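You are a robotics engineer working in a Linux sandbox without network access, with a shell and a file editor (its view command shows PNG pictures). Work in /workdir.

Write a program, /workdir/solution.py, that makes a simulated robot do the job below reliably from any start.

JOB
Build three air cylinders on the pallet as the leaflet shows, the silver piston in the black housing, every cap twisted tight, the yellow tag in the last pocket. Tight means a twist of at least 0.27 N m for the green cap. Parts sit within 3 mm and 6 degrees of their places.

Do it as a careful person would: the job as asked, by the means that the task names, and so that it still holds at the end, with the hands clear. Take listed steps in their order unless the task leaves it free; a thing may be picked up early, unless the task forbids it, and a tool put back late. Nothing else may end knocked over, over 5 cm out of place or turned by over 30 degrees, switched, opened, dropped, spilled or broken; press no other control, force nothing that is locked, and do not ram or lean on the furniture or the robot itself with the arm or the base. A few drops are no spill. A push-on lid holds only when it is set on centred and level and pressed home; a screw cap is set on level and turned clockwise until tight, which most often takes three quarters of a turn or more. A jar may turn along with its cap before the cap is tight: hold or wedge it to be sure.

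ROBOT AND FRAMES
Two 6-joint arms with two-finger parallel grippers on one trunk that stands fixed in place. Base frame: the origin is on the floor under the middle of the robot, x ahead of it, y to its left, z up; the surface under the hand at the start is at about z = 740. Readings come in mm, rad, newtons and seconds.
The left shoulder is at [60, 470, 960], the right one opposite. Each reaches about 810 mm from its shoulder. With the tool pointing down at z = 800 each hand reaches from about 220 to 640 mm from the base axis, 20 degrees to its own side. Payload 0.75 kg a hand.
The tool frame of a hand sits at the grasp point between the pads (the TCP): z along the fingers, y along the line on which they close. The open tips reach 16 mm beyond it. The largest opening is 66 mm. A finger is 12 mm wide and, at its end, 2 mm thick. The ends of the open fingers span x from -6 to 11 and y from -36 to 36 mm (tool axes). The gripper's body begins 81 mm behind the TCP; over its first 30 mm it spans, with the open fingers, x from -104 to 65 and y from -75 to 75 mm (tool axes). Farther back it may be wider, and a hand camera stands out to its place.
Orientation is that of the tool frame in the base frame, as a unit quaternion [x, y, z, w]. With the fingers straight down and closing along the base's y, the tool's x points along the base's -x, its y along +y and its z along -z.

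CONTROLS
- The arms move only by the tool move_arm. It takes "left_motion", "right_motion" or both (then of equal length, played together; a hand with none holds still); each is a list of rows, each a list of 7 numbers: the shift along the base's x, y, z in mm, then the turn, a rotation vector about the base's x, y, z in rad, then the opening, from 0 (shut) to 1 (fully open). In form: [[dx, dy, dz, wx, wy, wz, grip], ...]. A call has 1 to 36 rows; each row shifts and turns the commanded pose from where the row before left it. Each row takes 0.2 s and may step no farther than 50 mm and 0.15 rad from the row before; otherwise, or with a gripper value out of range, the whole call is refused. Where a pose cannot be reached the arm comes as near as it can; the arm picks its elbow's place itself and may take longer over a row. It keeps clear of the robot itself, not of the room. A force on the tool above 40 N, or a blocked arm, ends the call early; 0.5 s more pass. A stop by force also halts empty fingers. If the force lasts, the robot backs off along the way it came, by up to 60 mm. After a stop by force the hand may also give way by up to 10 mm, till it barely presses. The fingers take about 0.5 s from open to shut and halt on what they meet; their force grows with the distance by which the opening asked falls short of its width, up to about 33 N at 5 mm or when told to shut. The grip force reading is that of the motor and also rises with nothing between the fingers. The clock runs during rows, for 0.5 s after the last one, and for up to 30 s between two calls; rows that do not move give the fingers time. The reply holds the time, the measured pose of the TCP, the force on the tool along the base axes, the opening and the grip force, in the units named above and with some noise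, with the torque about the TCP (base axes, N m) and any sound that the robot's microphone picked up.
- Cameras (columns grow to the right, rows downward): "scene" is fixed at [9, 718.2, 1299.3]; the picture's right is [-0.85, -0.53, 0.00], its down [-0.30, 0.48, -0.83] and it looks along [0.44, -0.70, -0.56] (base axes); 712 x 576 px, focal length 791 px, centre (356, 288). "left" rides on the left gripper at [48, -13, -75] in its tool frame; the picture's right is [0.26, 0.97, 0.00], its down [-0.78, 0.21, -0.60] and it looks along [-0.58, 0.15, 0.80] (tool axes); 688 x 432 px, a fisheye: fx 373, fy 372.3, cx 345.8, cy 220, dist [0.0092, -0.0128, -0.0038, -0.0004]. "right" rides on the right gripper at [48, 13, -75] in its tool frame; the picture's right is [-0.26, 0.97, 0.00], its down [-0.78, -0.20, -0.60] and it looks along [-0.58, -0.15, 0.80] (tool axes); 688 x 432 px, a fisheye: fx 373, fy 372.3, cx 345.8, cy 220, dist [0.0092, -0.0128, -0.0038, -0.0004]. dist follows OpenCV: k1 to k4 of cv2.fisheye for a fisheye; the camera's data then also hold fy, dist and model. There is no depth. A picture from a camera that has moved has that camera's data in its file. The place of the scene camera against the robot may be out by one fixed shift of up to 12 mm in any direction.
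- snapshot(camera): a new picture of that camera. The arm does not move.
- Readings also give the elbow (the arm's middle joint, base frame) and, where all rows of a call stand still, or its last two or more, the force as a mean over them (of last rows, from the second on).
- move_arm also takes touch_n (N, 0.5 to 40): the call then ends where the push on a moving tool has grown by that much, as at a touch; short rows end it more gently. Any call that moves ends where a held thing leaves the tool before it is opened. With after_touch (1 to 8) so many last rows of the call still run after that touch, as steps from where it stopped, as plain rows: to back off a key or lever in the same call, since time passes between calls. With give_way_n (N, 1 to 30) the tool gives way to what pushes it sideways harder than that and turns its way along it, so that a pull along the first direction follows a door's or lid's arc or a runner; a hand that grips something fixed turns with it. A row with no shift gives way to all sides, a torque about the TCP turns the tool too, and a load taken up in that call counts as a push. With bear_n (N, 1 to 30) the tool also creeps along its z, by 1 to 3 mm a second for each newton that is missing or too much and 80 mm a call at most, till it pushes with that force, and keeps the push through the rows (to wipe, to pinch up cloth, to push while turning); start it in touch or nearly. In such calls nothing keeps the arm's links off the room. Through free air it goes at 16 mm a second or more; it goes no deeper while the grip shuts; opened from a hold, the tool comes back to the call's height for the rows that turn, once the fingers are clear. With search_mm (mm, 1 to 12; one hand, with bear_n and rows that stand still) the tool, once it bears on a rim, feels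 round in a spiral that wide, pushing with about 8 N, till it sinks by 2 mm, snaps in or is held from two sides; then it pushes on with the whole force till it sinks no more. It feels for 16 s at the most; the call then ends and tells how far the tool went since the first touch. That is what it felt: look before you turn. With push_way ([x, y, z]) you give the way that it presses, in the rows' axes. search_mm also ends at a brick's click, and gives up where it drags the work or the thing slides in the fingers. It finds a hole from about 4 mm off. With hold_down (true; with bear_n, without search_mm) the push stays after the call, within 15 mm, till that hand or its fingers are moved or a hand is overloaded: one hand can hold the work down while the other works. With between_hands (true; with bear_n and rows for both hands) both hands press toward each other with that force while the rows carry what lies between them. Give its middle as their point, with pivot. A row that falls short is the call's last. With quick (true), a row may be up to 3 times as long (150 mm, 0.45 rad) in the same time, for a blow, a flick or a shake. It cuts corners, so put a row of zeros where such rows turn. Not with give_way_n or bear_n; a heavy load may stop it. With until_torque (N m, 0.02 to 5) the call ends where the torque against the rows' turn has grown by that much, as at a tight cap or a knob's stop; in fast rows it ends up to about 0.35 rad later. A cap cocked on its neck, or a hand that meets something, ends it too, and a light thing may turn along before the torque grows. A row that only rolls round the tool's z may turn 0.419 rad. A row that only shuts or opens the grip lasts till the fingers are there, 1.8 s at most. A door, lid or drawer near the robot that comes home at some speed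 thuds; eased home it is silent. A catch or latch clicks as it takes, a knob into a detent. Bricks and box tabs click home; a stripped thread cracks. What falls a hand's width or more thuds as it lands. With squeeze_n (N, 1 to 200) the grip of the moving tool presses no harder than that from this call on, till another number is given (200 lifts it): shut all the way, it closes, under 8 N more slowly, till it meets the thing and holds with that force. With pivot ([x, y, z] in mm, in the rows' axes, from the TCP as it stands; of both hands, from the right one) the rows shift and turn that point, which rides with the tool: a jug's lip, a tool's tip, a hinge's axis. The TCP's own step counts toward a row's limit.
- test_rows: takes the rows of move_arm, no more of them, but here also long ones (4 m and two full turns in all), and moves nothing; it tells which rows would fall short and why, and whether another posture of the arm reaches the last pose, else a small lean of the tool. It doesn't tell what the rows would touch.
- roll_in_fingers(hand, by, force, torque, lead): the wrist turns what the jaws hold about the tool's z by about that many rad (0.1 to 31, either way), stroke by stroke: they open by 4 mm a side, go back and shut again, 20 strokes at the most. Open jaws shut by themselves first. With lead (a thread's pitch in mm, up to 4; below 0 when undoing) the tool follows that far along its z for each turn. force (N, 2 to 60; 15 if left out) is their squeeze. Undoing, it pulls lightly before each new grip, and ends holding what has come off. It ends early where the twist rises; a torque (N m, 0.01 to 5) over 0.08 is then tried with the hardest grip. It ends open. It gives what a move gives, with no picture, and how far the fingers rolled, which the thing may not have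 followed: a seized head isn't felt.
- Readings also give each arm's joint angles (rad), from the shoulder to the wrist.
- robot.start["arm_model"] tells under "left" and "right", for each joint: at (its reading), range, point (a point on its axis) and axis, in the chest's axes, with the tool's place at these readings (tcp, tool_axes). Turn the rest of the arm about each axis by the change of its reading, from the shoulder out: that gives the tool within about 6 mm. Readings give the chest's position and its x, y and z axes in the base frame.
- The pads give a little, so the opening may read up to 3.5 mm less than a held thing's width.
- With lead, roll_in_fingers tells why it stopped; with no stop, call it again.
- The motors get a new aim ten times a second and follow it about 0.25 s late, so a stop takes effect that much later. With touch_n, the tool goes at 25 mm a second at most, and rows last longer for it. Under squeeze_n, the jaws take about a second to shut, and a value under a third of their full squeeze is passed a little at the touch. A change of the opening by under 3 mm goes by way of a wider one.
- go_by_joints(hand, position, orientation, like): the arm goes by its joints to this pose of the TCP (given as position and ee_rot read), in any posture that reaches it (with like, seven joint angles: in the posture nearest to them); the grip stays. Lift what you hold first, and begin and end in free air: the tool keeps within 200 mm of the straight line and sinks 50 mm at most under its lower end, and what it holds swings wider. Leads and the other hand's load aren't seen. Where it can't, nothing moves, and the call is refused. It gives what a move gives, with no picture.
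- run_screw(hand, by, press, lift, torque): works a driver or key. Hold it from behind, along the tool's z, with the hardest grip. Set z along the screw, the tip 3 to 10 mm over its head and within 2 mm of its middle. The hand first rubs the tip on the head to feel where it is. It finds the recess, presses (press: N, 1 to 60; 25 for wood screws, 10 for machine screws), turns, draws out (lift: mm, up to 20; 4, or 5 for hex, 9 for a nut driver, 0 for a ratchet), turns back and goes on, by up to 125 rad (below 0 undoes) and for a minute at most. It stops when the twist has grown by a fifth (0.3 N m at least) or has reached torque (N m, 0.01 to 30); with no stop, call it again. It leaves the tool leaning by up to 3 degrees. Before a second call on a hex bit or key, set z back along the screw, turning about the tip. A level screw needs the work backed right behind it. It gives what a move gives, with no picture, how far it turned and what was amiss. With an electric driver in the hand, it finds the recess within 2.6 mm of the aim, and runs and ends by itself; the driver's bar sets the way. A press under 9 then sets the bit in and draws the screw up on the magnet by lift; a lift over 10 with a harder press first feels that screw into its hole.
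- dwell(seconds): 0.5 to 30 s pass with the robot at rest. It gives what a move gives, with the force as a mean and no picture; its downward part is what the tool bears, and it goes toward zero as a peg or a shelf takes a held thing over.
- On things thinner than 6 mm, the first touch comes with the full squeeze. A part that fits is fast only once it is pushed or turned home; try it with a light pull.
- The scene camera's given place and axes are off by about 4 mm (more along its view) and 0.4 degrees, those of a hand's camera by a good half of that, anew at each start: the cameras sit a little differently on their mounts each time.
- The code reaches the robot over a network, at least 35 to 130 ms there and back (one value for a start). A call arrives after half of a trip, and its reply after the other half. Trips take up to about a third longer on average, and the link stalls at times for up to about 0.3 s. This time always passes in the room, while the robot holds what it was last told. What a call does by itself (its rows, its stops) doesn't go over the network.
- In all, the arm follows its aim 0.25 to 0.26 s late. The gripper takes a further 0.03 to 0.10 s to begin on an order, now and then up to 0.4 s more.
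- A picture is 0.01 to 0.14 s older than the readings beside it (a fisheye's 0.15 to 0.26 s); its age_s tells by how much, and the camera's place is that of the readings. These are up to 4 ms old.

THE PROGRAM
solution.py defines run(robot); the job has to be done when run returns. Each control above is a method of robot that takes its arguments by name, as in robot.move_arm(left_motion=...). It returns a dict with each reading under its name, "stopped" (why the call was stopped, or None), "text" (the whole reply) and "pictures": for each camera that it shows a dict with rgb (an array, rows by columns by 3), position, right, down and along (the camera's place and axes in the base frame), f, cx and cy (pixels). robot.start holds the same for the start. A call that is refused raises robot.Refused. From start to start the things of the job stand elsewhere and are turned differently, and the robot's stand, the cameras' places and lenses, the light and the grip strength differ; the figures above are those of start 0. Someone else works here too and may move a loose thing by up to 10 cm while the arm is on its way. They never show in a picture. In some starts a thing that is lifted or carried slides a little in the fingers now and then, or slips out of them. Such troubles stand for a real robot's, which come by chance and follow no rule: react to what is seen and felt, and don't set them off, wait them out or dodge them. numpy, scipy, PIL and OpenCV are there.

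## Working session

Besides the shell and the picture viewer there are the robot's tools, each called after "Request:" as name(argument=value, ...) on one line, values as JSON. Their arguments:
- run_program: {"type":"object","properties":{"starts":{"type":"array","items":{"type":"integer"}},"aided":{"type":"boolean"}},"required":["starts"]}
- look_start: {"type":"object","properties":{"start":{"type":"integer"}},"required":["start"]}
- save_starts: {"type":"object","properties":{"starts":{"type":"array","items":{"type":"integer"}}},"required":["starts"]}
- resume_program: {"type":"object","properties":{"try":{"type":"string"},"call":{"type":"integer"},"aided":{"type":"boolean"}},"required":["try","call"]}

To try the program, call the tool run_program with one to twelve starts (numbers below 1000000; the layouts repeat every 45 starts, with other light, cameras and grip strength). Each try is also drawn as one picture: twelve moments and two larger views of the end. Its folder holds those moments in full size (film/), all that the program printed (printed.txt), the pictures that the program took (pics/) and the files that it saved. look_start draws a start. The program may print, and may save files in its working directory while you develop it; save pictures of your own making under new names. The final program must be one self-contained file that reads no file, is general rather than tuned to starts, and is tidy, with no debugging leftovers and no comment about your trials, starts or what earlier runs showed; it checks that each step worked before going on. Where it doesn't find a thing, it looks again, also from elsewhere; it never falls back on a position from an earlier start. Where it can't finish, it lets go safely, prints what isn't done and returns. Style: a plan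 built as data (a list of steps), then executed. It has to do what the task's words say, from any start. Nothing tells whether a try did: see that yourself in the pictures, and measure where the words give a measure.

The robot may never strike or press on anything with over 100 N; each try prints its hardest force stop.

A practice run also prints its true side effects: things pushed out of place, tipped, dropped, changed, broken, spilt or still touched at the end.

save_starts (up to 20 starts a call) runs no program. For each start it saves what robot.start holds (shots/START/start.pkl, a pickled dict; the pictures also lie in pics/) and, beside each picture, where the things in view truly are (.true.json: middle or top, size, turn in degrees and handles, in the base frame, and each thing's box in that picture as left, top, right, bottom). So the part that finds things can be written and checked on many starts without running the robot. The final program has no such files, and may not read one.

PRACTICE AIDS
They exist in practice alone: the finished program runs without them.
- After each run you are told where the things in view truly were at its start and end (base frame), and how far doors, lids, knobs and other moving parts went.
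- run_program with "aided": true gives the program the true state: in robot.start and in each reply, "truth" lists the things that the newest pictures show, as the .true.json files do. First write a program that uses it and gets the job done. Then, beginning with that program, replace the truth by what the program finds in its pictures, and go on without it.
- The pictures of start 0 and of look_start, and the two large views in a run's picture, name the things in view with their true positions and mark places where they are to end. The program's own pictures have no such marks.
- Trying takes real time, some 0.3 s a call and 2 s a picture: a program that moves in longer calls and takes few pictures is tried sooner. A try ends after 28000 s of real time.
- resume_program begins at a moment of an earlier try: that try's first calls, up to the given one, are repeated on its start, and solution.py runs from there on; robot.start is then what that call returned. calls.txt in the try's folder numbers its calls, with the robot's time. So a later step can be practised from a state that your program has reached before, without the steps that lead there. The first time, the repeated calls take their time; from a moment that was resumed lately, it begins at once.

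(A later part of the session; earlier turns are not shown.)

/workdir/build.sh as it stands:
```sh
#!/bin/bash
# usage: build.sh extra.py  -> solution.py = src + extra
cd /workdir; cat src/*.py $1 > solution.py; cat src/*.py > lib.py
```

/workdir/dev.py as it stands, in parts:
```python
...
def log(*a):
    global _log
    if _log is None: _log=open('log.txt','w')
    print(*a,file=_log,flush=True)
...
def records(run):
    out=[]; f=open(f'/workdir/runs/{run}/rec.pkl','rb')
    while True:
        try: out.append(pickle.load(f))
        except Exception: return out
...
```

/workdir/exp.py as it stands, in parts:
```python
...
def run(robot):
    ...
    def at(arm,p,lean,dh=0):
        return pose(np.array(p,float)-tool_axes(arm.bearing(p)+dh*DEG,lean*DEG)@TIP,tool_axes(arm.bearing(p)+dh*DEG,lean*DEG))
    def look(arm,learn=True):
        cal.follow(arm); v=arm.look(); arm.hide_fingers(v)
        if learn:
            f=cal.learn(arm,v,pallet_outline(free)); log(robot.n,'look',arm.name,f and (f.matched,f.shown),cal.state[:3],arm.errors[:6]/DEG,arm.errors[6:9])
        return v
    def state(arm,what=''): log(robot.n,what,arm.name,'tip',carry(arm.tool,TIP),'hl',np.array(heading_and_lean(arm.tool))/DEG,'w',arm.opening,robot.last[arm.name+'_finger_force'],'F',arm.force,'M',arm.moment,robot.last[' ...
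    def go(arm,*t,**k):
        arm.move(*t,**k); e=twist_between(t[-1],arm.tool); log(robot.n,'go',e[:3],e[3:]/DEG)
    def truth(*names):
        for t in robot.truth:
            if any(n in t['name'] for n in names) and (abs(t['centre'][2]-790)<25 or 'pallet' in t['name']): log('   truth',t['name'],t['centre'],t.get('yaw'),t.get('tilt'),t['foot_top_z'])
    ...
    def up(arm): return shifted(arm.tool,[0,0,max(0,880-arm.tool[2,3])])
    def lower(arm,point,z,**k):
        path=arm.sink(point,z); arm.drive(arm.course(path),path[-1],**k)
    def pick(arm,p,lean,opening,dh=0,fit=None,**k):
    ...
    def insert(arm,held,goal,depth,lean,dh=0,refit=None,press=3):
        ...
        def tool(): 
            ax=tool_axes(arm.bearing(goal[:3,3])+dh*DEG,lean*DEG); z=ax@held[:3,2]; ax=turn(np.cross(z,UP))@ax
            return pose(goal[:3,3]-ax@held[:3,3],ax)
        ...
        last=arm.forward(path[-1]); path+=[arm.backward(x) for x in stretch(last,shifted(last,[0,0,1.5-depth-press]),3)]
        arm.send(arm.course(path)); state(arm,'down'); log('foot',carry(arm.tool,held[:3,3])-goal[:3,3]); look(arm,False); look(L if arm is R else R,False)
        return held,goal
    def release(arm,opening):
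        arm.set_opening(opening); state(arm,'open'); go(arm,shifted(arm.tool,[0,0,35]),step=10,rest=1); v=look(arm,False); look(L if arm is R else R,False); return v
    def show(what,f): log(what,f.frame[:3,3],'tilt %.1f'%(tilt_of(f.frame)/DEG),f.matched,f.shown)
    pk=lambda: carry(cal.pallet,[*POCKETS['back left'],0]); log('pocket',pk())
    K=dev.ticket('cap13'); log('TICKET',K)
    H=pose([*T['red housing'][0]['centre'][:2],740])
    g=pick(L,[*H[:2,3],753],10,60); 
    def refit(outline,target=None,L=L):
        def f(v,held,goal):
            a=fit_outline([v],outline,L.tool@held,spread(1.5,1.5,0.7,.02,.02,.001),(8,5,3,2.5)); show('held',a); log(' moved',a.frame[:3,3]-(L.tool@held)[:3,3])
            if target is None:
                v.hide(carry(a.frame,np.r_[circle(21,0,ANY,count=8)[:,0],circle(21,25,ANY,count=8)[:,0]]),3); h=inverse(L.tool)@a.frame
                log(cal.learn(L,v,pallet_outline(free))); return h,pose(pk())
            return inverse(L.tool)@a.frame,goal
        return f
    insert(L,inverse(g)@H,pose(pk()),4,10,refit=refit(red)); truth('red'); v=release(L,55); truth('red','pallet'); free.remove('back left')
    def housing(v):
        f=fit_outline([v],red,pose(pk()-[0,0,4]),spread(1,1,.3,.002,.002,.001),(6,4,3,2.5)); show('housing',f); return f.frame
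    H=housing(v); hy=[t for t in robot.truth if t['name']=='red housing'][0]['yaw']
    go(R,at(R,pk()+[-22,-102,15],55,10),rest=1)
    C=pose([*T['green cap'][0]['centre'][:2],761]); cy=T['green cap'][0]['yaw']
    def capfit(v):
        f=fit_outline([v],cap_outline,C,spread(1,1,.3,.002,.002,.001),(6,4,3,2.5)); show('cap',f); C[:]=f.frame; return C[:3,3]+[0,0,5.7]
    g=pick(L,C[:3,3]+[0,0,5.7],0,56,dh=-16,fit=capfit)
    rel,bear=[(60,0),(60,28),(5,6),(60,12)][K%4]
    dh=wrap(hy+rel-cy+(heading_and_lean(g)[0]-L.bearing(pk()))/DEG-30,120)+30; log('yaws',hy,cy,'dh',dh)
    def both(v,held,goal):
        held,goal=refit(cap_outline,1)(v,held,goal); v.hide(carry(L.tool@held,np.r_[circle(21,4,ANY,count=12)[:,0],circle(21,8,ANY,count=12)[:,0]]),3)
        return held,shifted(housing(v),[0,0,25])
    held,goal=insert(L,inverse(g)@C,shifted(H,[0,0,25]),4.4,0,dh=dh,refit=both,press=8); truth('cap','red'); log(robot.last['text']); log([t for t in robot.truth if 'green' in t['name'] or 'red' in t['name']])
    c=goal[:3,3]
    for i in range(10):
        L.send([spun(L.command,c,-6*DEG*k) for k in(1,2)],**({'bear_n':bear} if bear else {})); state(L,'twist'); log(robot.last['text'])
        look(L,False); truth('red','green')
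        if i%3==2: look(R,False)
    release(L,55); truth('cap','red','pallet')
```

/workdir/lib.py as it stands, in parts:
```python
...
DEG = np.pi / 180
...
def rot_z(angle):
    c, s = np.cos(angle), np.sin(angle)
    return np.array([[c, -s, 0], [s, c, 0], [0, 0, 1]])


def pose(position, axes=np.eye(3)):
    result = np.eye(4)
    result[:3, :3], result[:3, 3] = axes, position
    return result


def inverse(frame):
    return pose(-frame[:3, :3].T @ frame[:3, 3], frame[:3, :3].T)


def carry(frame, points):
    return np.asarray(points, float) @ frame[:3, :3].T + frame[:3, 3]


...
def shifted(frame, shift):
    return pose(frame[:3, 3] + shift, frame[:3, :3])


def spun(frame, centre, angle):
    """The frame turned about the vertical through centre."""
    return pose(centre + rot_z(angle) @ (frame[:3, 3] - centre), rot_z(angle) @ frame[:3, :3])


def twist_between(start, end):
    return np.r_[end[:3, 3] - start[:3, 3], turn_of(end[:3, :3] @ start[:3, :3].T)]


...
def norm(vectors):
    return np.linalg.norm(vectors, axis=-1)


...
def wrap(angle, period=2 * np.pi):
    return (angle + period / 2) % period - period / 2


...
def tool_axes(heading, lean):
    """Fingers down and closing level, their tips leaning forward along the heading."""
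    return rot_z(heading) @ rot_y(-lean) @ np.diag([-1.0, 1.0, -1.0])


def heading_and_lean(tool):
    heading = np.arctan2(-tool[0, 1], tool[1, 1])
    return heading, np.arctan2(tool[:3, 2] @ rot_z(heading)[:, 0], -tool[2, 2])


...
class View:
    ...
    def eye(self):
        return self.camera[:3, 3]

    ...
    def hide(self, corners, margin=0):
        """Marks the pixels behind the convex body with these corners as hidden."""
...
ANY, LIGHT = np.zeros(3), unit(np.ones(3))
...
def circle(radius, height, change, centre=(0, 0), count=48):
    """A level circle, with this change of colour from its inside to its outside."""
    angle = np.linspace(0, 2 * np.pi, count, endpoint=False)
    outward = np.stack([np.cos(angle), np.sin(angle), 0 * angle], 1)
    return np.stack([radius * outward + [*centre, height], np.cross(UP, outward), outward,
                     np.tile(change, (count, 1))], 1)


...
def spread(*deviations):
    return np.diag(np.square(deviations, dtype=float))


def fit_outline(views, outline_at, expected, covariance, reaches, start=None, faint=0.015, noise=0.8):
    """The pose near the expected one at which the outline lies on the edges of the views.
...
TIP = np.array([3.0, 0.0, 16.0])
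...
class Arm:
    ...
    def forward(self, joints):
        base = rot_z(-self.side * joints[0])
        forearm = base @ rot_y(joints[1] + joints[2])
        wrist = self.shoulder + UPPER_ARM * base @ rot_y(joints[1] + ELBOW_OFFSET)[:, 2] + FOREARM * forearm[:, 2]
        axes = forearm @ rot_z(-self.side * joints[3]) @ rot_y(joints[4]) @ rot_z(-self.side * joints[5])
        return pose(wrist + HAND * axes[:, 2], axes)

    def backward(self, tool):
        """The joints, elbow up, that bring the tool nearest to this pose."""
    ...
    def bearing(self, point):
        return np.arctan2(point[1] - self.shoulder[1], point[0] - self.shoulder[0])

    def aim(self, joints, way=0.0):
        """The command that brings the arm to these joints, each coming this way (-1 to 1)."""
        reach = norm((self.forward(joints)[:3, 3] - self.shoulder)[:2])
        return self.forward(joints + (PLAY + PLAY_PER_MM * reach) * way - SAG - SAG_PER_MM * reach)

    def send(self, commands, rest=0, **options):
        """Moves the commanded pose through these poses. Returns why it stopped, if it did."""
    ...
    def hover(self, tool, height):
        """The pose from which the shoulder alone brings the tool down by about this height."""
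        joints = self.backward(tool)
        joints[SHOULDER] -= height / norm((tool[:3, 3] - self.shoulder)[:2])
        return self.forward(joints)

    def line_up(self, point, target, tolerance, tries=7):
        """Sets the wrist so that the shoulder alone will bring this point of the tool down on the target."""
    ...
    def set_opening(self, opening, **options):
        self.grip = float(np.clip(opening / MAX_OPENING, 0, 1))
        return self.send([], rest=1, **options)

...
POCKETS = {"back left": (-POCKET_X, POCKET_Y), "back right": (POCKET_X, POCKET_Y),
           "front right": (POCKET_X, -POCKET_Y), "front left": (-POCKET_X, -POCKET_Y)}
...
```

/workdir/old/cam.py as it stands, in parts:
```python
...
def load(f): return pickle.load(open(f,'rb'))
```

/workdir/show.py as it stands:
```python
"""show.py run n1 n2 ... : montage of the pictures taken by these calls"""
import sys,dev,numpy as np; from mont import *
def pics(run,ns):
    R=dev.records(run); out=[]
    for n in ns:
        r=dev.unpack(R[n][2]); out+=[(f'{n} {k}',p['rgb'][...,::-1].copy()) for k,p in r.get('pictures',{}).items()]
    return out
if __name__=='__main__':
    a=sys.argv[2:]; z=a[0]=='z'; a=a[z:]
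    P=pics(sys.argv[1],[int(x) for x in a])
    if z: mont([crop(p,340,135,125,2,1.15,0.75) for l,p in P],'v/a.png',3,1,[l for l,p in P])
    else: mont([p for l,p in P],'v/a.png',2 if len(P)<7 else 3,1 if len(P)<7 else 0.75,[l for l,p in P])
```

```bash
cd /workdir; for s in 56 101; do echo == $s; grep -a TICKET runs/013_start$s/log.txt; done; sed -n '/yaws/,$p' runs/013_start56/log.txt | cut -c1-220 | awk 'length>0' | head -90; sed -n '/TICKET/,/yaws/p' runs/013_start101/log.txt | cut -c1-200; cat runs/013_start56/printed.txt | head
```

```text
== 56
TICKET 1
== 101
TICKET 2
yaws 29.0 -86.0 dh 35.399070540457444
57 go [-1.03  0.7   0.03] [-0.24 -0.18  0.04]
held [463.49  68.9  820.8 ] tilt 0.5 48 56
 moved [-0.7   0.05 -0.52]
housing [463.75  69.33 771.02] tilt 0.0 40 46
59 go [ 1.06  1.11 -0.06] [0.26 0.34 0.12]
line up True 1
62 down left tip [465.26  68.56 798.47] hl [-9.03  0.23] w 38.5 33.7 F [ 4.3 -4.4 12.6] M [0.37 0.2  0.  ] None
foot [ 1.28 -0.56 -3.94]
   truth red housing [465.0, 69.0, 783.0] 30.0 1 [770.0, 796.0]
   truth green cap [465.0, 69.0, 796.0] -30.0 1 [792.0, 801.0]
time: 83.5
left_position: [468.1, 65.3, 812.7]
left_ee_rot: [0.08, 0.997, -0.005, 0.009]
left_force: [4.3, -4.4, 12.6]
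left_moment: [0.37, 0.2, 0.0]
left_grip_width: 38.5
left_finger_force: 33.7
left_joint angles: [0.782, 0.956, 0.0, 0.855, -0.003, 1.311, 0.621]
left_elbow: [260.7, 273.4, 1082.2]
right_position: [428.3, -31.7, 798.0]
right_ee_rot: [-0.437, 0.775, 0.237, 0.389]
right_force: [-0.7, -1.7, 1.5]
right_moment: [-0.1, 0.02, 0.02]
right_grip_width: 65.9
right_finger_force: 0.0
right_joint angles: [0.798, 0.682, 0.0, 1.82, 2.494, 0.358, -2.649]
right_elbow: [225.3, -298.7, 1157.2]
left joints allow a turn about the tool's z of: [3.665, -2.443]
chest position: [-0.1, 0.0, 960.2]
chest axes: [[1.0, 0.0, 0.0003], [0.0, 1.0, 0.0], [-0.0003, 0.0, 1.0]]
[{'name': 'red housing', 'centre': [465.0, 69.0, 783.0], 'size': [40.0, 40.0, 25.0], 'yaw': 30.0, 'tilt': 1, 'foot_top_z': [770.0, 796.0]}, {'name': 'green cap', 'centre': [465.0, 69.0, 796.0], 'size': [40.0, 40.0, 8.0],
65 twist left tip [467.15  66.7  798.29] hl [-20.36   0.92] w 38.5 33.0 F [-5.7  6.  21.2] M [0.48 0.32 0.03] None
time: 84.8
left_position: [469.7, 63.0, 812.6]
left_ee_rot: [0.178, 0.984, -0.008, 0.014]
left_force: [-5.7, 6.0, 21.2]
left_moment: [0.48, 0.32, 0.03]
left_grip_width: 38.5
left_finger_force: 33.0
left_joint angles: [0.784, 0.956, 0.0, 0.855, -0.003, 1.297, 0.426]
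left_elbow: [260.7, 273.4, 1082.2]
right_position: [428.2, -31.7, 797.9]
right_ee_rot: [-0.437, 0.775, 0.237, 0.389]
right_force: [-0.7, -0.7, 1.5]
right_moment: [-0.05, 0.02, -0.01]
right_grip_width: 65.9
right_finger_force: 0.1
right_joint angles: [0.798, 0.682, 0.0, 1.82, 2.494, 0.358, -2.649]
right_elbow: [225.3, -298.7, 1157.2]
left joints allow a turn about the tool's z of: [3.316, -2.618]
chest position: [-0.3, 0.1, 960.2]
chest axes: [[1.0, 0.0, 0.0004], [0.0, 1.0, -0.0001], [-0.0004, 0.0001, 1.0]]
   truth red housing [467.0, 67.0, 783.0] 29.0 1 [770.0, 796.0]
   truth green cap [467.0, 67.0, 796.0] -42.0 1 [792.0, 800.0]
67 twist left tip [469.3   64.75 798.11] hl [-32.88   2.17] w 38.2 33.2 F [-7.5  7.2 23.3] M [ 0.25 -0.1  -0.01] None
time: 86.0
left_position: [471.3, 60.7, 812.5]
left_ee_rot: [0.284, 0.958, -0.012, 0.023]
left_force: [-7.5, 7.2, 23.3]
left_moment: [0.25, -0.1, -0.01]
left_grip_width: 38.2
left_finger_force: 33.2
left_joint angles: [0.782, 0.955, 0.0, 0.862, 0.002, 1.274, 0.206]
left_elbow: [256.0, 275.4, 1088.3]
right_position: [428.3, -31.8, 797.7]
right_ee_rot: [-0.437, 0.775, 0.237, 0.389]
right_force: [-1.0, -1.8, 1.1]
right_moment: [-0.04, 0.01, 0.0]
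right_grip_width: 65.9
right_finger_force: 0.0
right_joint angles: [0.798, 0.682, 0.0, 1.819, 2.494, 0.358, -2.649]
right_elbow: [225.3, -298.7, 1157.2]
left joints allow a turn about the tool's z of: [3.142, -2.793]
chest position: [-0.3, 0.0, 960.2]
chest axes: [[1.0, 0.0, 0.0005], [0.0, 1.0, -0.0001], [-0.0005, 0.0001, 1.0]]
   truth red housing [469.0, 65.0, 783.0] 27.0 0 [771.0, 796.0]
   truth green cap [469.0, 65.0, 796.0] -54.0 0 [792.0, 800.0]
69 twist left tip [469.95  63.9  797.89] hl [-44.05   2.56] w 38.2 33.3 F [ 0.3  1.3 27. ] M [0.51 0.25 0.09] None
time: 87.1
left_position: [471.6, 59.5, 812.3]
left_ee_rot: [0.376, 0.926, -0.013, 0.025]
left_force: [0.3, 1.3, 27.0]
left_moment: [0.51, 0.25, 0.09]
left_grip_width: 38.2
left_finger_force: 33.3
left_joint angles: [0.782, 0.955, 0.0, 0.862, 0.005, 1.271, 0.009]
left_elbow: [256.0, 275.4, 1088.3]
right_position: [428.3, -31.8, 797.7]
right_ee_rot: [-0.437, 0.775, 0.237, 0.389]
TICKET 2
20 go [-0.99 -2.5   2.18] [ 0.18  0.04 -0.27]
21 look left (133, 134) [429.84  10.21  -1.57] [-0.35  0.07  0.12  0.51  0.57 -0.27] [0.53 0.24 1.12]
22 go [ 0.44 -0.23  0.43] [-0.06 -0.16 -0.04]
line up True 0
pick error [ 1.51 -0.71  1.62]
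25 shut left tip [330.43  -6.94 752.36] hl [-60.82  10.09] w 0.3 16.3 F [-3.1  4.8  2.6] M [-0.14 -0.15 -0.05] None
26 go [ 0.09  3.   -1.46] [ 0.39  0.36 -0.  ]
26 lifted left tip [328.99  -4.89 821.54] hl [-60.64   9.48] w 0.3 16.7 F [ 1.2 -0.9 -6.4] M [-0.14 -0.23 -0.03] None
28 go [ 1.38  1.43 -0.68] [-0.22  0.03  0.1 ]
held [465.63  72.1  799.21] tilt 0.6 3 59
 moved [-0.5   1.16 -0.14]
Fit(frame=array([[  0.  ,   1.  ,  -0.  , 429.76],
       [ -1.  ,   0.  ,   0.  ,  10.79],
       [  0.  ,   0.  ,   1.  , 774.42],
       [  0.  ,   0.  ,   0.  ,   1.  ]]), covariance=array([[ 0.  ,  0.  , -0.  , -0.  ,  0.  , -0.  ],
       [ 0.  ,  0.02,  0.02,  0.  , -0.  , -0.  ],
       [-0.  ,  0.02,  0.03,  0.  , -0.  ,  0.  ],
       [-0.  ,  0.  ,  0.  ,  0.  ,  0.  ,  0.  ],
       [ 0.  , -0.  , -0.  ,  0.  ,  0.  , -0.  ],
       [-0.  , -0.  ,  0.  ,  0.  , -0.  ,  0.  ]]), matched=95, shown=99)
30 go [-0.44  0.67 -0.44] [0.36 0.16 0.25]
line up True 2
34 down left tip [465.55  69.62 780.27] hl [-44.27   9.5 ] w 0.3 16.3 F [-1.3  2.5  4.4] M [0.1  0.19 0.01] None
foot [-0.62 -0.29 -7.22]
37 open left tip [465.79  69.84 780.16] hl [-44.26   9.56] w 54.8 0.1 F [-2.   1.8 -0.3] M [-0.17 -0.21  0.  ] None
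38 go [-0.68  0.19 -0.81] [ 0.14  0.08 -0.03]
   truth assembly pallet [430.0, 10.0, 757.0] -90.0 0 [740.0, 775.0]
housing [464.02  69.94 770.95] tilt 0.0 8 194
41 go [ 1.46 -0.28 -0.91] [-0.38  0.47 -0.12]
42 go [ 0.27 -2.12  1.78] [-0.28  0.03 -0.19]
43 look left (134, 135) [429.76  10.23  -1.57] [-0.29  0.02  0.03  0.58  0.67 -0.14] [0.79 0.21 0.83]
cap [328.51 175.26 760.97] tilt 0.0 74 76
44 go [ 0.45 -0.06  0.01] [ 0.06  0.1  -0.17]
line up True 0
pick error [ 0.85 -0.57  0.84]
47 shut left tip [329.23 175.12 766.41] hl [-63.93   0.04] w 38.7 21.1 F [-1.3  0.4  4.9] M [-0.02  0.11  0.05] None
48 go [-0.92  1.38 -1.67] [ 0.03  0.22 -0.25]
48 lifted left tip [327.54 176.66 835.  ] hl [-63.91  -0.13] w 38.7 21.3 F [ 0.4 -0.8 -5.2] M [-0.15 -0.15  0.02] None
yaws 12.0 -86.0 dh 83.75995666764194
```

```bash
cd /workdir; python - <<'EOF'
import dev
for run in ('013_start11','013_start56'):
    R=dev.records(run)
    for n,(name,k,r) in enumerate(R):
        if name=='move_arm' and n>55: print(n,{a:b for a,b in k.items() if 'motion' not in a},r.get('time'),r.get('stopped'),[x for x in r if x not in R[0][2]], r.get('text','')[-300:])
print(R[60][2].keys())
EOF
```

```text
57 {} 74.0 None ["left joints allow a turn about the tool's z of"] 
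58 {} 75.7 None ["left joints allow a turn about the tool's z of"] 
59 {} 77.5 None ["left joints allow a turn about the tool's z of"] 
60 {} 79.2 None ["left joints allow a turn about the tool's z of"] 
62 {} 81.5 None ["left joints allow a turn about the tool's z of"] 
65 {'bear_n': 12} 82.7 None ["left joints allow a turn about the tool's z of"] 
67 {'bear_n': 12} 83.8 None ["left joints allow a turn about the tool's z of"] 
69 {'bear_n': 12} 84.9 None ["left joints allow a turn about the tool's z of"] 
72 {'bear_n': 12} 86.1 None ["left joints allow a turn about the tool's z of"] 
74 {'bear_n': 12} 87.1 None ["left joints allow a turn about the tool's z of"] 
76 {'bear_n': 12} 88.2 None ["left joints allow a turn about the tool's z of"] 
79 {'bear_n': 12} 89.4 None ["left joints allow a turn about the tool's z of"] 
81 {'bear_n': 12} 90.4 None ["left joints allow a turn about the tool's z of"] 
83 {'bear_n': 12} 91.5 None ["left joints allow a turn about the tool's z of"] 
86 {'bear_n': 12} 92.7 None ["left joints allow a turn about the tool's z of"] 
88 {} 94.6 None ['left_mean force', 'left hand out of reach, approached as far as the arm can', 'right_mean force', "left joints allow a turn about the tool's z of"] 
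89 {} 96.3 None ["left joints allow a turn about the tool's z of"] 
57 {} 77.9 None ["left joints allow a turn about the tool's z of"] 
59 {} 79.5 None ["left joints allow a turn about the tool's z of"] 
60 {} 81.3 None ["left joints allow a turn about the tool's z of"] 
62 {} 83.5 None ["left joints allow a turn about the tool's z of"] 
65 {'bear_n': 28} 84.8 None ["left joints allow a turn about the tool's z of"] 
67 {'bear_n': 28} 86.0 None ["left joints allow a turn about the tool's z of"] 
69 {'bear_n': 28} 87.1 None ["left joints allow a turn about the tool's z of"] 
72 {'bear_n': 28} 88.5 None ["left joints allow a turn about the tool's z of"] 
74 {'bear_n': 28} 89.6 None ["left joints allow a turn about the tool's z of"] 
76 {'bear_n': 28} 90.8 None ["left joints allow a turn about the tool's z of"] 
79 {'bear_n': 28} 92.1 None ["left joints allow a turn about the tool's z of"] 
81 {'bear_n': 28} 93.2 None ["left joints allow a turn about the tool's z of"] 
83 {'bear_n': 28} 94.3 None ["left joints allow a turn about the tool's z of"] 
86 {'bear_n': 28} 95.7 None ["left joints allow a turn about the tool's z of"] 
88 {} 96.8 None ['left_mean force', 'right_mean force', "left joints allow a turn about the tool's z of"] 
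89 {} 98.6 None ["left joints allow a turn about the tool's z of"] 
dict_keys(['stopped', 'time', 'left_position', 'left_ee_rot', 'left_force', 'left_moment', 'left_grip_width', 'left_finger_force', 'left_joint angles', 'left_elbow', 'right_position', 'right_ee_rot', 'right_force', 'right_moment', 'right_grip_width', 'right_finger_force', 'right_joint angles', 'right_elbow', "left joints allow a turn about the tool's z of", 'chest position', 'chest axes', 'truth', 'pictures'])
```

```bash
cd /workdir; sed -n '/yaws/,$p' runs/013_start56/log.txt | grep -a 'twist\|truth\|open\| go' | cut -c1-160; sed -n '/yaws/,$p' runs/013_start101/log.txt | grep -a 'twist\|truth\|open\| go' | cut -c1-160 | head -20; python show.py 013_start11 56 61 63 64 70 87 
```

```text
57 go [-1.03  0.7   0.03] [-0.24 -0.18  0.04]
59 go [ 1.06  1.11 -0.06] [0.26 0.34 0.12]
   truth red housing [465.0, 69.0, 783.0] 30.0 1 [770.0, 796.0]
   truth green cap [465.0, 69.0, 796.0] -30.0 1 [792.0, 801.0]
65 twist left tip [467.15  66.7  798.29] hl [-20.36   0.92] w 38.5 33.0 F [-5.7  6.  21.2] M [0.48 0.32 0.03] None
   truth red housing [467.0, 67.0, 783.0] 29.0 1 [770.0, 796.0]
   truth green cap [467.0, 67.0, 796.0] -42.0 1 [792.0, 800.0]
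67 twist left tip [469.3   64.75 798.11] hl [-32.88   2.17] w 38.2 33.2 F [-7.5  7.2 23.3] M [ 0.25 -0.1  -0.01] None
   truth red housing [469.0, 65.0, 783.0] 27.0 0 [771.0, 796.0]
   truth green cap [469.0, 65.0, 796.0] -54.0 0 [792.0, 800.0]
69 twist left tip [469.95  63.9  797.89] hl [-44.05   2.56] w 38.2 33.3 F [ 0.3  1.3 27. ] M [0.51 0.25 0.09] None
   truth red housing [470.0, 64.0, 783.0] 26.0 0 [771.0, 796.0]
   truth green cap [470.0, 64.0, 796.0] -65.0 0 [792.0, 800.0]
72 twist left tip [470.64  62.7  797.77] hl [-55.44   3.2 ] w 38.2 33.0 F [-1.3  2.7 27.9] M [0.4  0.2  0.16] None
   truth red housing [471.0, 63.0, 783.0] 25.0 0 [771.0, 796.0]
   truth green cap [471.0, 63.0, 796.0] -77.0 0 [792.0, 800.0]
74 twist left tip [470.82  62.77 797.65] hl [-66.48   3.28] w 38.2 32.4 F [ 0.7  0.8 29. ] M [0.21 0.13 0.28] None
   truth red housing [471.0, 63.0, 783.0] 19.0 0 [771.0, 796.0]
   truth green cap [471.0, 63.0, 796.0] -88.0 0 [792.0, 800.0]
76 twist left tip [470.87  62.45 797.66] hl [-78.38   3.53] w 38.2 33.4 F [ 7.1 -5.6 32.3] M [0.34 0.51 0.27] None
   truth red housing [471.0, 63.0, 783.0] 9.0 0 [771.0, 796.0]
   truth green cap [471.0, 63.0, 796.0] -100.0 0 [792.0, 800.0]
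79 twist left tip [470.36  62.49 797.58] hl [-90.86   3.4 ] w 38.2 32.8 F [ 4.5 -4.  29.6] M [0.07 0.22 0.25] None
   truth red housing [471.0, 63.0, 783.0] -4.0 1 [771.0, 796.0]
   truth green cap [471.0, 63.0, 796.0] -112.0 1 [792.0, 800.0]
81 twist left tip [469.76  62.48 797.87] hl [-102.37    3.34] w 38.2 32.8 F [ 8.6 -9.5 31.6] M [0.4  0.71 0.27] None
   truth red housing [471.0, 63.0, 783.0] -15.0 1 [771.0, 796.0]
   truth green cap [470.0, 63.0, 796.0] -123.0 1 [792.0, 801.0]
83 twist left tip [468.91  62.5  797.71] hl [-114.53    2.89] w 38.2 33.4 F [10.  -9.6 31.7] M [0.51 0.57 0.3 ] None
   truth red housing [470.0, 63.0, 784.0] -27.0 2 [771.0, 797.0]
   truth green cap [470.0, 63.0, 796.0] -136.0 2 [792.0, 801.0]
86 twist left tip [468.68  62.82 798.13] hl [-126.8     2.43] w 38.2 32.9 F [-0.9  1.5 29.5] M [0.16 0.27 0.29] None
   truth red housing [470.0, 63.0, 784.0] -40.0 2 [771.0, 797.0]
   truth green cap [469.0, 63.0, 796.0] -148.0 2 [792.0, 801.0]
88 open left tip [462.69  69.24 777.13] hl [-128.47    1.77] w 54.7 0.2 F [ 7.2 -6.3 15.2] M [-0.04 -0.19  0.09] None
89 go [ -0.85   1.17 -27.  ] [ 0.1   0.05 -0.01]
   truth assembly pallet [432.0, 5.0, 757.0] -92.0 0 [740.0, 775.0]
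   truth red housing [467.0, 66.0, 787.0] -37.0 10 [771.0, 803.0]
   truth green cap [465.0, 67.0, 799.0] -145.0 10 [791.0, 808.0]
50 go [-1.53 -0.28 -1.39] [-0.29 -0.15  0.15]
52 go [-1.19  0.65 -0.99] [0.14 0.39 0.  ]
   truth green cap [463.0, 70.0, 788.0] 17.0 1 [784.0, 793.0]
62 twist left tip [463.81  70.29 784.51] hl [27.27  0.23] w 38.7 21.1 F [ 0.1 -1.2  2. ] M [0.14 0.07 0.01] None
   truth green cap [463.0, 70.0, 783.0] 5.0 1 [779.0, 787.0]
64 twist left tip [461.19  70.76 777.87] hl [15.49 -0.38] w 38.7 20.5 F [-7.8  6.   2.2] M [0.14 0.17 0.01] None
   truth green cap [461.0, 70.0, 776.0] -6.0 1 [772.0, 781.0]
66 twist left tip [461.66  68.61 777.15] hl [ 3.53 -0.14] w 38.7 20.9 F [-5.9  5.3  7.1] M [ 0.07 -0.04  0.05] None
   truth green cap [461.0, 68.0, 776.0] -18.0 0 [772.0, 780.0]
69 twist left tip [461.15  68.03 777.28] hl [-8.86 -0.34] w 38.7 20.6 F [-4.3  3.4  6.1] M [ 0.27  0.07 -0.01] None
   truth green cap [461.0, 68.0, 775.0] -31.0 0 [771.0, 780.0]
71 twist left tip [461.13  68.09 776.89] hl [-20.2   -0.11] w 38.7 21.3 F [-9.5  8.6  6.3] M [-0.07 -0.15  0.12] None
   truth green cap [461.0, 68.0, 775.0] -42.0 0 [771.0, 779.0]
73 twist left tip [460.66  68.88 776.19] hl [-32.11   0.09] w 38.7 20.9 F [-8.7  7.9  8.2] M [-0.06 -0.14  0.07] None
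   truth green cap [460.0, 69.0, 775.0] -54.0 0 [771.0, 779.0]
76 twist left tip [460.97  69.05 776.18] hl [-44.11   0.38] w 38.7 21.4 F [ 0.1 -0.9  8.6] M [0.14 0.03 0.08] None
   truth green cap [461.0, 69.0, 775.0] -65.0 0 [771.0, 779.0]
78 twist left tip [460.51  70.71 776.11] hl [-56.17   0.35] w 38.7 21.1 F [-7.8  7.2  7.3] M [-0.16 -0.18  0.13] None
   truth green cap [461.0, 71.0, 775.0] -77.0 0 [771.0, 779.0]
80 twist left tip [460.02  70.38 776.4 ] hl [-68.11   0.81] w 38.7 20.9 F [-4.4  4.5  7.5] M [-0.18 -0.01  0.13] None
```

View /workdir/v/a.png

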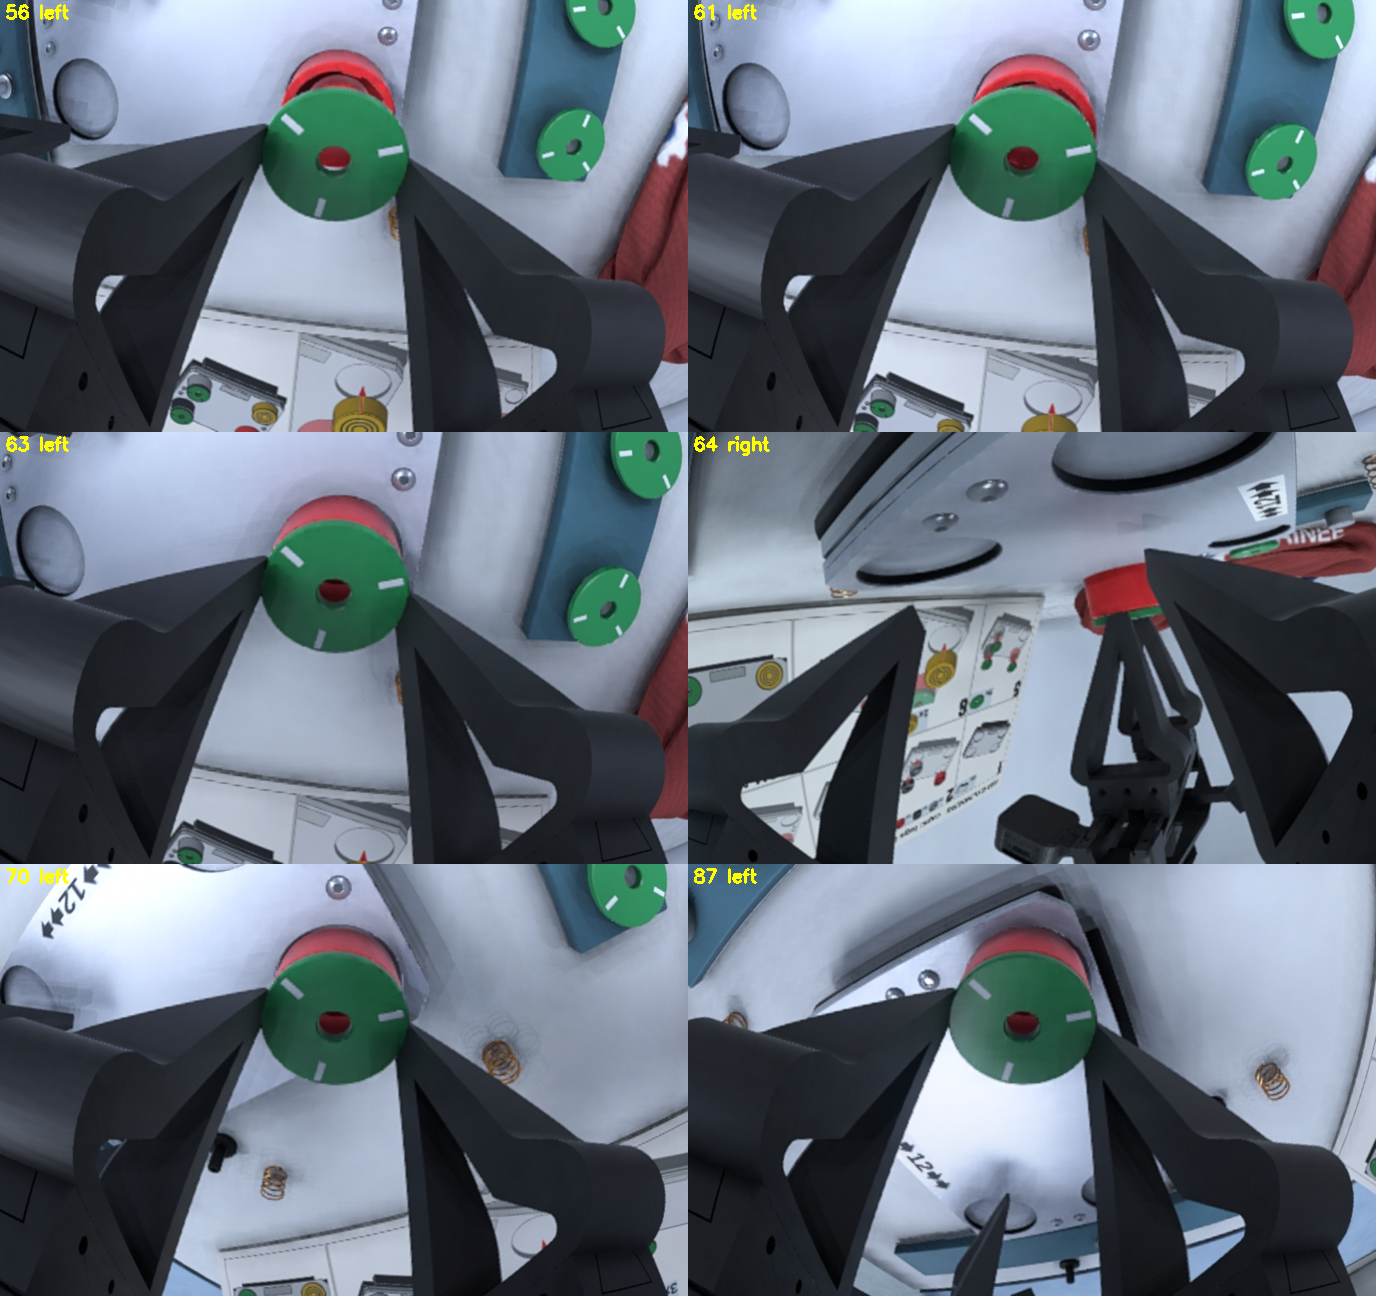

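```bash
cd /workdir; cat truth.py; cat > /tmp/t.py <<'EOF'
import sys; sys.path.insert(0,'/workdir')
import json,glob,numpy as np
from lib import *
def things(s):
    out={}
    for f in glob.glob(f'/workdir/shots/{s}/pics/*.true.json'):
        d=json.load(open(f)); d=d if isinstance(d,list) else d.get('things',d)
        for t in d: out[(t['name'],round(t['centre'][0]/4),round(t['centre'][1]/4))]=t
    return list(out.values())
def minlean(d,z=798):
    for l in range(0,80):
        r=d-216*np.sin(l*DEG); dz=z+216*np.cos(l*DEG)-960
        if np.hypot(r,dz)<592: return l
    return 99
SL,SR=np.array([60,470]),np.array([60,-470])
for s in range(45):
    T=things(s); p=[t for t in T if 'pallet' in t['name']][0]; F=pose(p['centre'],rot_z(p['yaw']*DEG))
    row=f"{s:2d} pal {p['centre'][0]:.0f} {p['centre'][1]:4.0f} {p['yaw']:4.0f} |"
    for k in POCKETS:
        q=carry(F,[*POCKETS[k],0])[:2]; a,b=norm(q-SL),norm(q-SR); row+=f" {a:.0f}/{b:.0f} ({minlean(a):2d},{minlean(b):2d}) |"
    caps=[t for t in T if t['name']=='green cap']; row+=' caps '+' '.join(f"{norm(np.array(t['centre'][:2])-SL):.0f}/{norm(np.array(t['centre'][:2])-SR):.0f}" for t in caps)
    print(row)
EOF
python /tmp/t.py
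```

```text
import json,pickle,numpy as np
def truth(s):
    out=[]
    for c in ['scene','left','right']:
        for t in json.load(open(f'shots/{s}/pics/000_{c}.true.json'))['things']:
            if not any(o['name']==t['name'] and o['centre']==t['centre'] for o in out): out.append(t)
    return out
def start(s): return pickle.load(open(f'shots/{s}/start.pkl','rb'))
 0 pal 409  147 -174 | 541/718 ( 0,36) | 468/646 ( 0,16) | 411/706 ( 0,33) | 493/772 ( 0,58) | caps 338/825 406/843 476/868
 1 pal 416  -98  -89 | 640/582 (14, 0) | 739/502 (44, 0) | 706/448 (32, 0) | 601/537 ( 4, 0) | caps 478/675 547/676 616/686
 2 pal 425   19  -18 | 511/628 ( 0,11) | 614/664 ( 7,20) | 649/600 (16, 3) | 553/560 ( 0, 0) | caps 408/681 458/711 515/746
 3 pal 421  -45  -86 | 599/625 ( 3,10) | 698/544 (30, 0) | 665/491 (21, 0) | 560/579 ( 0, 0) | caps 476/644 527/677 582/716
 4 pal 407  161  -80 | 444/788 ( 0,71) | 533/699 ( 0,30) | 494/652 ( 0,17) | 396/747 ( 0,47) | caps 293/822 347/861 407/904
 5 pal 451   12  -97 | 592/690 ( 1,28) | 668/592 (22, 1) | 620/552 ( 9, 0) | 537/655 ( 0,18) | caps 390/732 443/765 502/803
 6 pal 474   -2  141 | 693/596 (29, 2) | 577/590 ( 0, 1) | 564/660 ( 0,19) | 682/665 (25,21) | caps 411/684 461/714 518/749
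 7 pal 430    7  -93 | 575/672 ( 0,23) | 660/578 (19, 0) | 617/535 ( 8, 0) | 525/636 ( 0,13) | caps 400/679 435/724 480/772
 8 pal 450  113  -92 | 521/770 ( 0,57) | 594/672 ( 2,23) | 545/632 ( 0,12) | 464/736 ( 0,42) | caps 388/817 441/866 498/918
 9 pal 503   27  -94 | 618/734 ( 8,42) | 692/643 (28,15) | 643/597 (15, 3) | 562/694 ( 0,29) | caps 469/751 528/788 590/831
10 pal 430   60  -90 | 536/715 ( 0,35) | 620/621 ( 9, 9) | 577/578 ( 0, 0) | 485/678 ( 0,24) | caps 390/724 444/756 502/794
11 pal 430   10  -90 | 570/675 ( 0,23) | 659/584 (19, 0) | 618/538 ( 8, 0) | 522/635 ( 0,13) | caps 398/700 447/735 501/776
12 pal 436  -93  -93 | 653/600 (17, 3) | 746/516 (46, 0) | 707/465 (33, 0) | 608/557 ( 6, 0) | caps 523/603 559/652 602/704
13 pal 458  -65  -91 | 644/635 (15,13) | 735/553 (42, 0) | 695/501 (29, 0) | 598/591 ( 3, 1) | caps 529/645 581/684 637/728
14 pal 430  -40  -90 | 606/635 ( 5,13) | 699/549 (30, 0) | 661/500 (19, 0) | 561/593 ( 0, 1) | caps 457/677 490/730 531/786
15 pal 479   57  -88 | 573/741 ( 0,44) | 656/654 (18,18) | 611/605 ( 6, 5) | 521/699 ( 0,30) | caps 453/798 522/820 591/848
16 pal 390  157  -93 | 448/777 ( 0,61) | 521/672 ( 0,22) | 472/640 ( 0,14) | 390/750 ( 0,48) | caps 279/800 335/828 396/861
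17 pal 430   10  -90 | 570/675 ( 0,23) | 659/584 (19, 0) | 618/538 ( 8, 0) | 522/635 ( 0,13) | caps 388/708 433/747 485/791
18 pal 430  -90  -90 | 644/598 (15, 3) | 740/517 (44, 0) | 704/464 (32, 0) | 602/553 ( 4, 0) | caps 463/662 523/682 586/709
19 pal 440  104  -87 | 512/757 ( 0,51) | 595/665 ( 2,21) | 551/620 ( 0, 9) | 461/718 ( 0,36) | caps 296/794 361/807 428/826
20 pal 410   81  -91 | 508/722 ( 0,37) | 591/623 ( 1, 9) | 547/584 ( 0, 0) | 456/688 ( 0,27) | caps 378/773 429/816 486/863
21 pal 432   12  -93 | 573/678 ( 0,24) | 658/583 (19, 0) | 614/540 ( 7, 0) | 523/641 ( 0,14) | caps 422/751 483/782 546/819
22 pal 430   10  -90 | 570/675 ( 0,23) | 659/584 (19, 0) | 618/538 ( 8, 0) | 522/635 ( 0,13) | caps 358/699 410/722 466/752
23 pal 447   18  -93 | 580/692 ( 0,28) | 662/598 (20, 3) | 618/554 ( 8, 0) | 528/654 ( 0,18) | caps 397/717 446/753 502/795
24 pal 500   62  -88 | 587/758 ( 0,51) | 667/672 (21,23) | 621/623 ( 9, 9) | 534/715 ( 0,35) | caps 441/769 497/812 556/858
25 pal 484   63   88 | 605/613 ( 5, 7) | 522/711 ( 0,34) | 578/750 ( 0,47) | 654/657 (18,19) | caps 391/772 453/800 519/832
26 pal 467   70   81 | 581/607 ( 0, 5) | 508/715 ( 0,35) | 569/745 ( 0,46) | 634/643 (12,15) | caps 469/790 528/834 589/881
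27 pal 499  168  -93 | 536/843 ( 0,99) | 595/745 ( 2,45) | 538/705 ( 0,32) | 473/809 ( 0,99) | caps 389/855 455/890 522/928
28 pal 380   60  -90 | 499/688 ( 0,27) | 589/589 ( 0, 0) | 549/550 ( 0, 0) | 452/655 ( 0,18) | caps 365/711 416/739 472/773
29 pal 480  110  -90 | 545/785 ( 0,67) | 619/691 ( 8,28) | 569/647 ( 0,16) | 488/746 ( 0,46) | caps 338/829 404/853 473/882
30 pal 480  -40  -90 | 640/668 (14,22) | 729/587 (40, 0) | 687/534 (27, 0) | 593/623 ( 1, 9) | caps 474/729 533/764 595/804
31 pal 398   41   10 | 488/601 ( 0, 4) | 548/679 ( 0,25) | 606/632 ( 5,12) | 553/547 ( 0, 0) | caps 423/715 476/751 535/790
32 pal 423    2  -92 | 573/664 ( 0,20) | 660/571 (19, 0) | 619/527 ( 8, 0) | 524/627 ( 0,10) | caps 380/715 436/738 496/769
33 pal 409  -13  -92 | 574/644 ( 0,15) | 664/550 (20, 0) | 625/506 (10, 0) | 528/606 ( 0, 5) | caps 407/703 445/750 492/801
34 pal 435   25  -96 | 570/690 ( 0,28) | 649/591 (16, 1) | 602/552 ( 4, 0) | 516/657 ( 0,18) | caps 403/700 448/739 500/784
35 pal 453  101  164 | 608/682 ( 5,25) | 506/643 ( 0,15) | 470/711 ( 0,34) | 579/747 ( 0,46) | caps 381/826 447/852 516/884
36 pal 393   53  -92 | 515/689 ( 0,27) | 602/590 ( 4, 1) | 560/551 ( 0, 0) | 466/656 ( 0,18) | caps 399/733 459/760 520/792
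37 pal 438   17  -88 | 568/685 ( 0,26) | 658/597 (19, 2) | 619/549 ( 8, 0) | 522/643 ( 0,15) | caps 453/719 508/757 566/800
38 pal 503   33  179 | 690/685 (28,26) | 607/606 ( 5, 5) | 555/662 ( 0,20) | 645/736 (15,42) | caps 455/724 504/770 558/819
39 pal 433   33  -88 | 554/695 ( 0,29) | 643/605 (15, 5) | 603/558 ( 4, 0) | 506/654 ( 0,18) | caps 396/717 454/742 515/772
40 pal 451   43  -89 | 562/713 ( 0,35) | 647/623 (16, 9) | 604/577 ( 4, 0) | 511/673 ( 0,23) | caps 372/760 439/772 507/791
41 pal 480   63  -91 | 574/747 ( 0,46) | 651/656 (17,18) | 604/610 ( 4, 6) | 519/708 ( 0,33) | caps 395/781 444/827 500/877
42 pal 443  -74   85 | 691/483 (28, 0) | 597/579 ( 3, 0) | 646/619 (15, 8) | 733/531 (41, 0) | caps 492/605 535/642 585/684
43 pal 427   10  -88 | 565/672 ( 0,23) | 657/584 (18, 0) | 619/536 ( 8, 0) | 520/631 ( 0,12) | caps 470/701 523/740 579/785
44 pal 380   60  -90 | 499/688 ( 0,27) | 589/589 ( 0, 0) | 549/550 ( 0, 0) | 452/655 ( 0,18) | caps 297/703 325/738 365/780
```

```bash
cd /workdir; python - <<'EOF'
s=open('exp.py').read()
head=s[:s.index("    go(R,at(R,pk()+[-22,-102,15],55,10),rest=1)")].replace("cap13","cap14")
head=head.replace("    H=pose([*T['red housing'][0]['centre'][:2],740])\n    g=pick(L,[*H[:2,3],753],10,60); ","""    H=pose([*T['red housing'][0]['centre'][:2],740])
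    def moved(v):
        t=[t for t in robot.truth if t['name']=='red housing']
        if t: H[:2,3]=t[0]['centre'][:2]
        return [*H[:2,3],753]
    g=pick(L,[*H[:2,3],753],10,60,fit=moved)""")
tail='''    C=pose([*T['green cap'][0]['centre'][:2],761]); cy=T['green cap'][0]['yaw']
    def capfit(v):
        f=fit_outline([v],cap_outline,C,spread(1,1,.3,.002,.002,.001),(6,4,3,2.5)); show('cap',f); C[:]=f.frame; return C[:3,3]+[0,0,5.7]
    g=pick(L,C[:3,3]+[0,0,5.7],0,56,dh=-16,fit=capfit)
    dh=wrap(hy+60-cy+(heading_and_lean(g)[0]-L.bearing(pk()))/DEG-30,120)+30; log('yaws',hy,cy,'dh',dh)
    def both(v,held,goal):
        held,goal=refit(cap_outline,1)(v,held,goal); v.hide(carry(L.tool@held,np.r_[circle(21,4,ANY,count=12)[:,0],circle(21,8,ANY,count=12)[:,0]]),3)
        return held,shifted(housing(v),[0,0,25])
    held,goal=insert(L,inverse(g)@C,shifted(H,[0,0,25]),4.4,0,dh=dh,refit=both,press=2); truth('green','red')
    KJ=np.array([80,80,80,10,10,10.])
    def bearing_on(arm,read,point,force,moment=np.zeros(3),way=0.):
        q=arm.backward(read); f=lambda q: arm.forward(q)@pose(point)
        J=np.stack([twist_between(f(q),f(q+1e-5*e))/1e-5 for e in np.eye(6)],1); J[:3]/=1000
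        return arm.aim(q+J.T@np.r_[force,moment]/KJ,way)
    def theta():
        d={t['name']:t for t in robot.truth if abs(t['centre'][2]-790)<12 or 'pallet' in t['name']}
        try: log('      THETA',wrap(d['red housing']['yaw']+60-d['green cap']['yaw']-30,120)+30,'housing',d['red housing']['centre'],d['red housing']['yaw'],d['red housing']['tilt'],'pallet',d['assembly pallet']['centre'],d['assembly pallet']['yaw'])
        except KeyError: log('      not seen',list(d))
    def stroke(arm,point,N,side,angle,steps=2):
        start=arm.read; c=carry(start,point); F=np.array([0,0,-N])+side*rot_z(arm.bearing(c))[:,1]
        st=arm.send([bearing_on(arm,start,point,F*k) for k in(0.3,0.6,0.8,1)],rest=2); state(arm,f'pressed {N} {side}'); log('   shift',carry(arm.read,point)-c)
        if st: return
        for i in range(steps):
            st=arm.send([bearing_on(arm,spun(start,c,-angle*(i+k)/steps*DEG),point,F) for k in(0.25,0.5,0.75,1)]); state(arm,'twist'); log('   shift',carry(arm.read,point)-c); look(arm,False); theta()
            if st: return
        end=arm.read; arm.send([bearing_on(arm,end,point,F*k) for k in(0.6,0.3,0.)]); state(arm,'eased'); log('   shift',carry(arm.read,point)-c)
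    top=held[:3,3]+held[:3,2]*6.5
    stroke(L,top,6,0,44); release(L,52); theta()
    mode,arm,lean,side=[('grip',L,0,0),('grip',L,0,10),('tips',L,0,0),('tips',R,28,0),('grip',R,28,0),('tips',L,0,-8)][K%6]; log('MODE',mode,arm.name,lean,side)
    if arm is R: go(L,up(L),at(L,pk()+[-120,190,115],10))
    point=np.array([8.6 if lean else 3.6,0,16.55]) if mode=='tips' else TIP
    c=goal[:3,3]+[0,0,4]
    for N in(16,22,27,32):
        ax=tool_axes(arm.bearing(c)+15*DEG,lean*DEG); arm.grip=(31.5 if mode=='tips' else 50)/66
        go(arm,up(arm) if N==16 else arm.tool,pose(c+[0,0,25]-ax@point,ax),rest=1); v=look(arm,False)
        f=fit_outline([v],cap_outline,pose(c-[0,0,8]),spread(3,3,.3,.002,.002,.001),(14,9,6,4,3,2.5)); show('cap',f); c=f.frame[:3,3]+[0,0,8]
        go(arm,arm.hover(pose(c-ax@point,ax),6),step=8); log('line up',arm.line_up(point,c,0.5))
        lower(arm,point,c[2]-(1.5 if mode=='tips' else 2.0)); log('error',carry(arm.tool,point)-c)
        if mode=='grip': arm.set_opening(0)
        stroke(arm,point,N,side,32)
        if mode=='grip': arm.set_opening(50)
        go(arm,shifted(arm.tool,[0,0,25]),step=10,rest=1); look(arm,False); theta()
'''
open('exp.py','w').write(head+tail)
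EOF
./build.sh exp.py; python -c "import solution"
```

```text
(no output)
```

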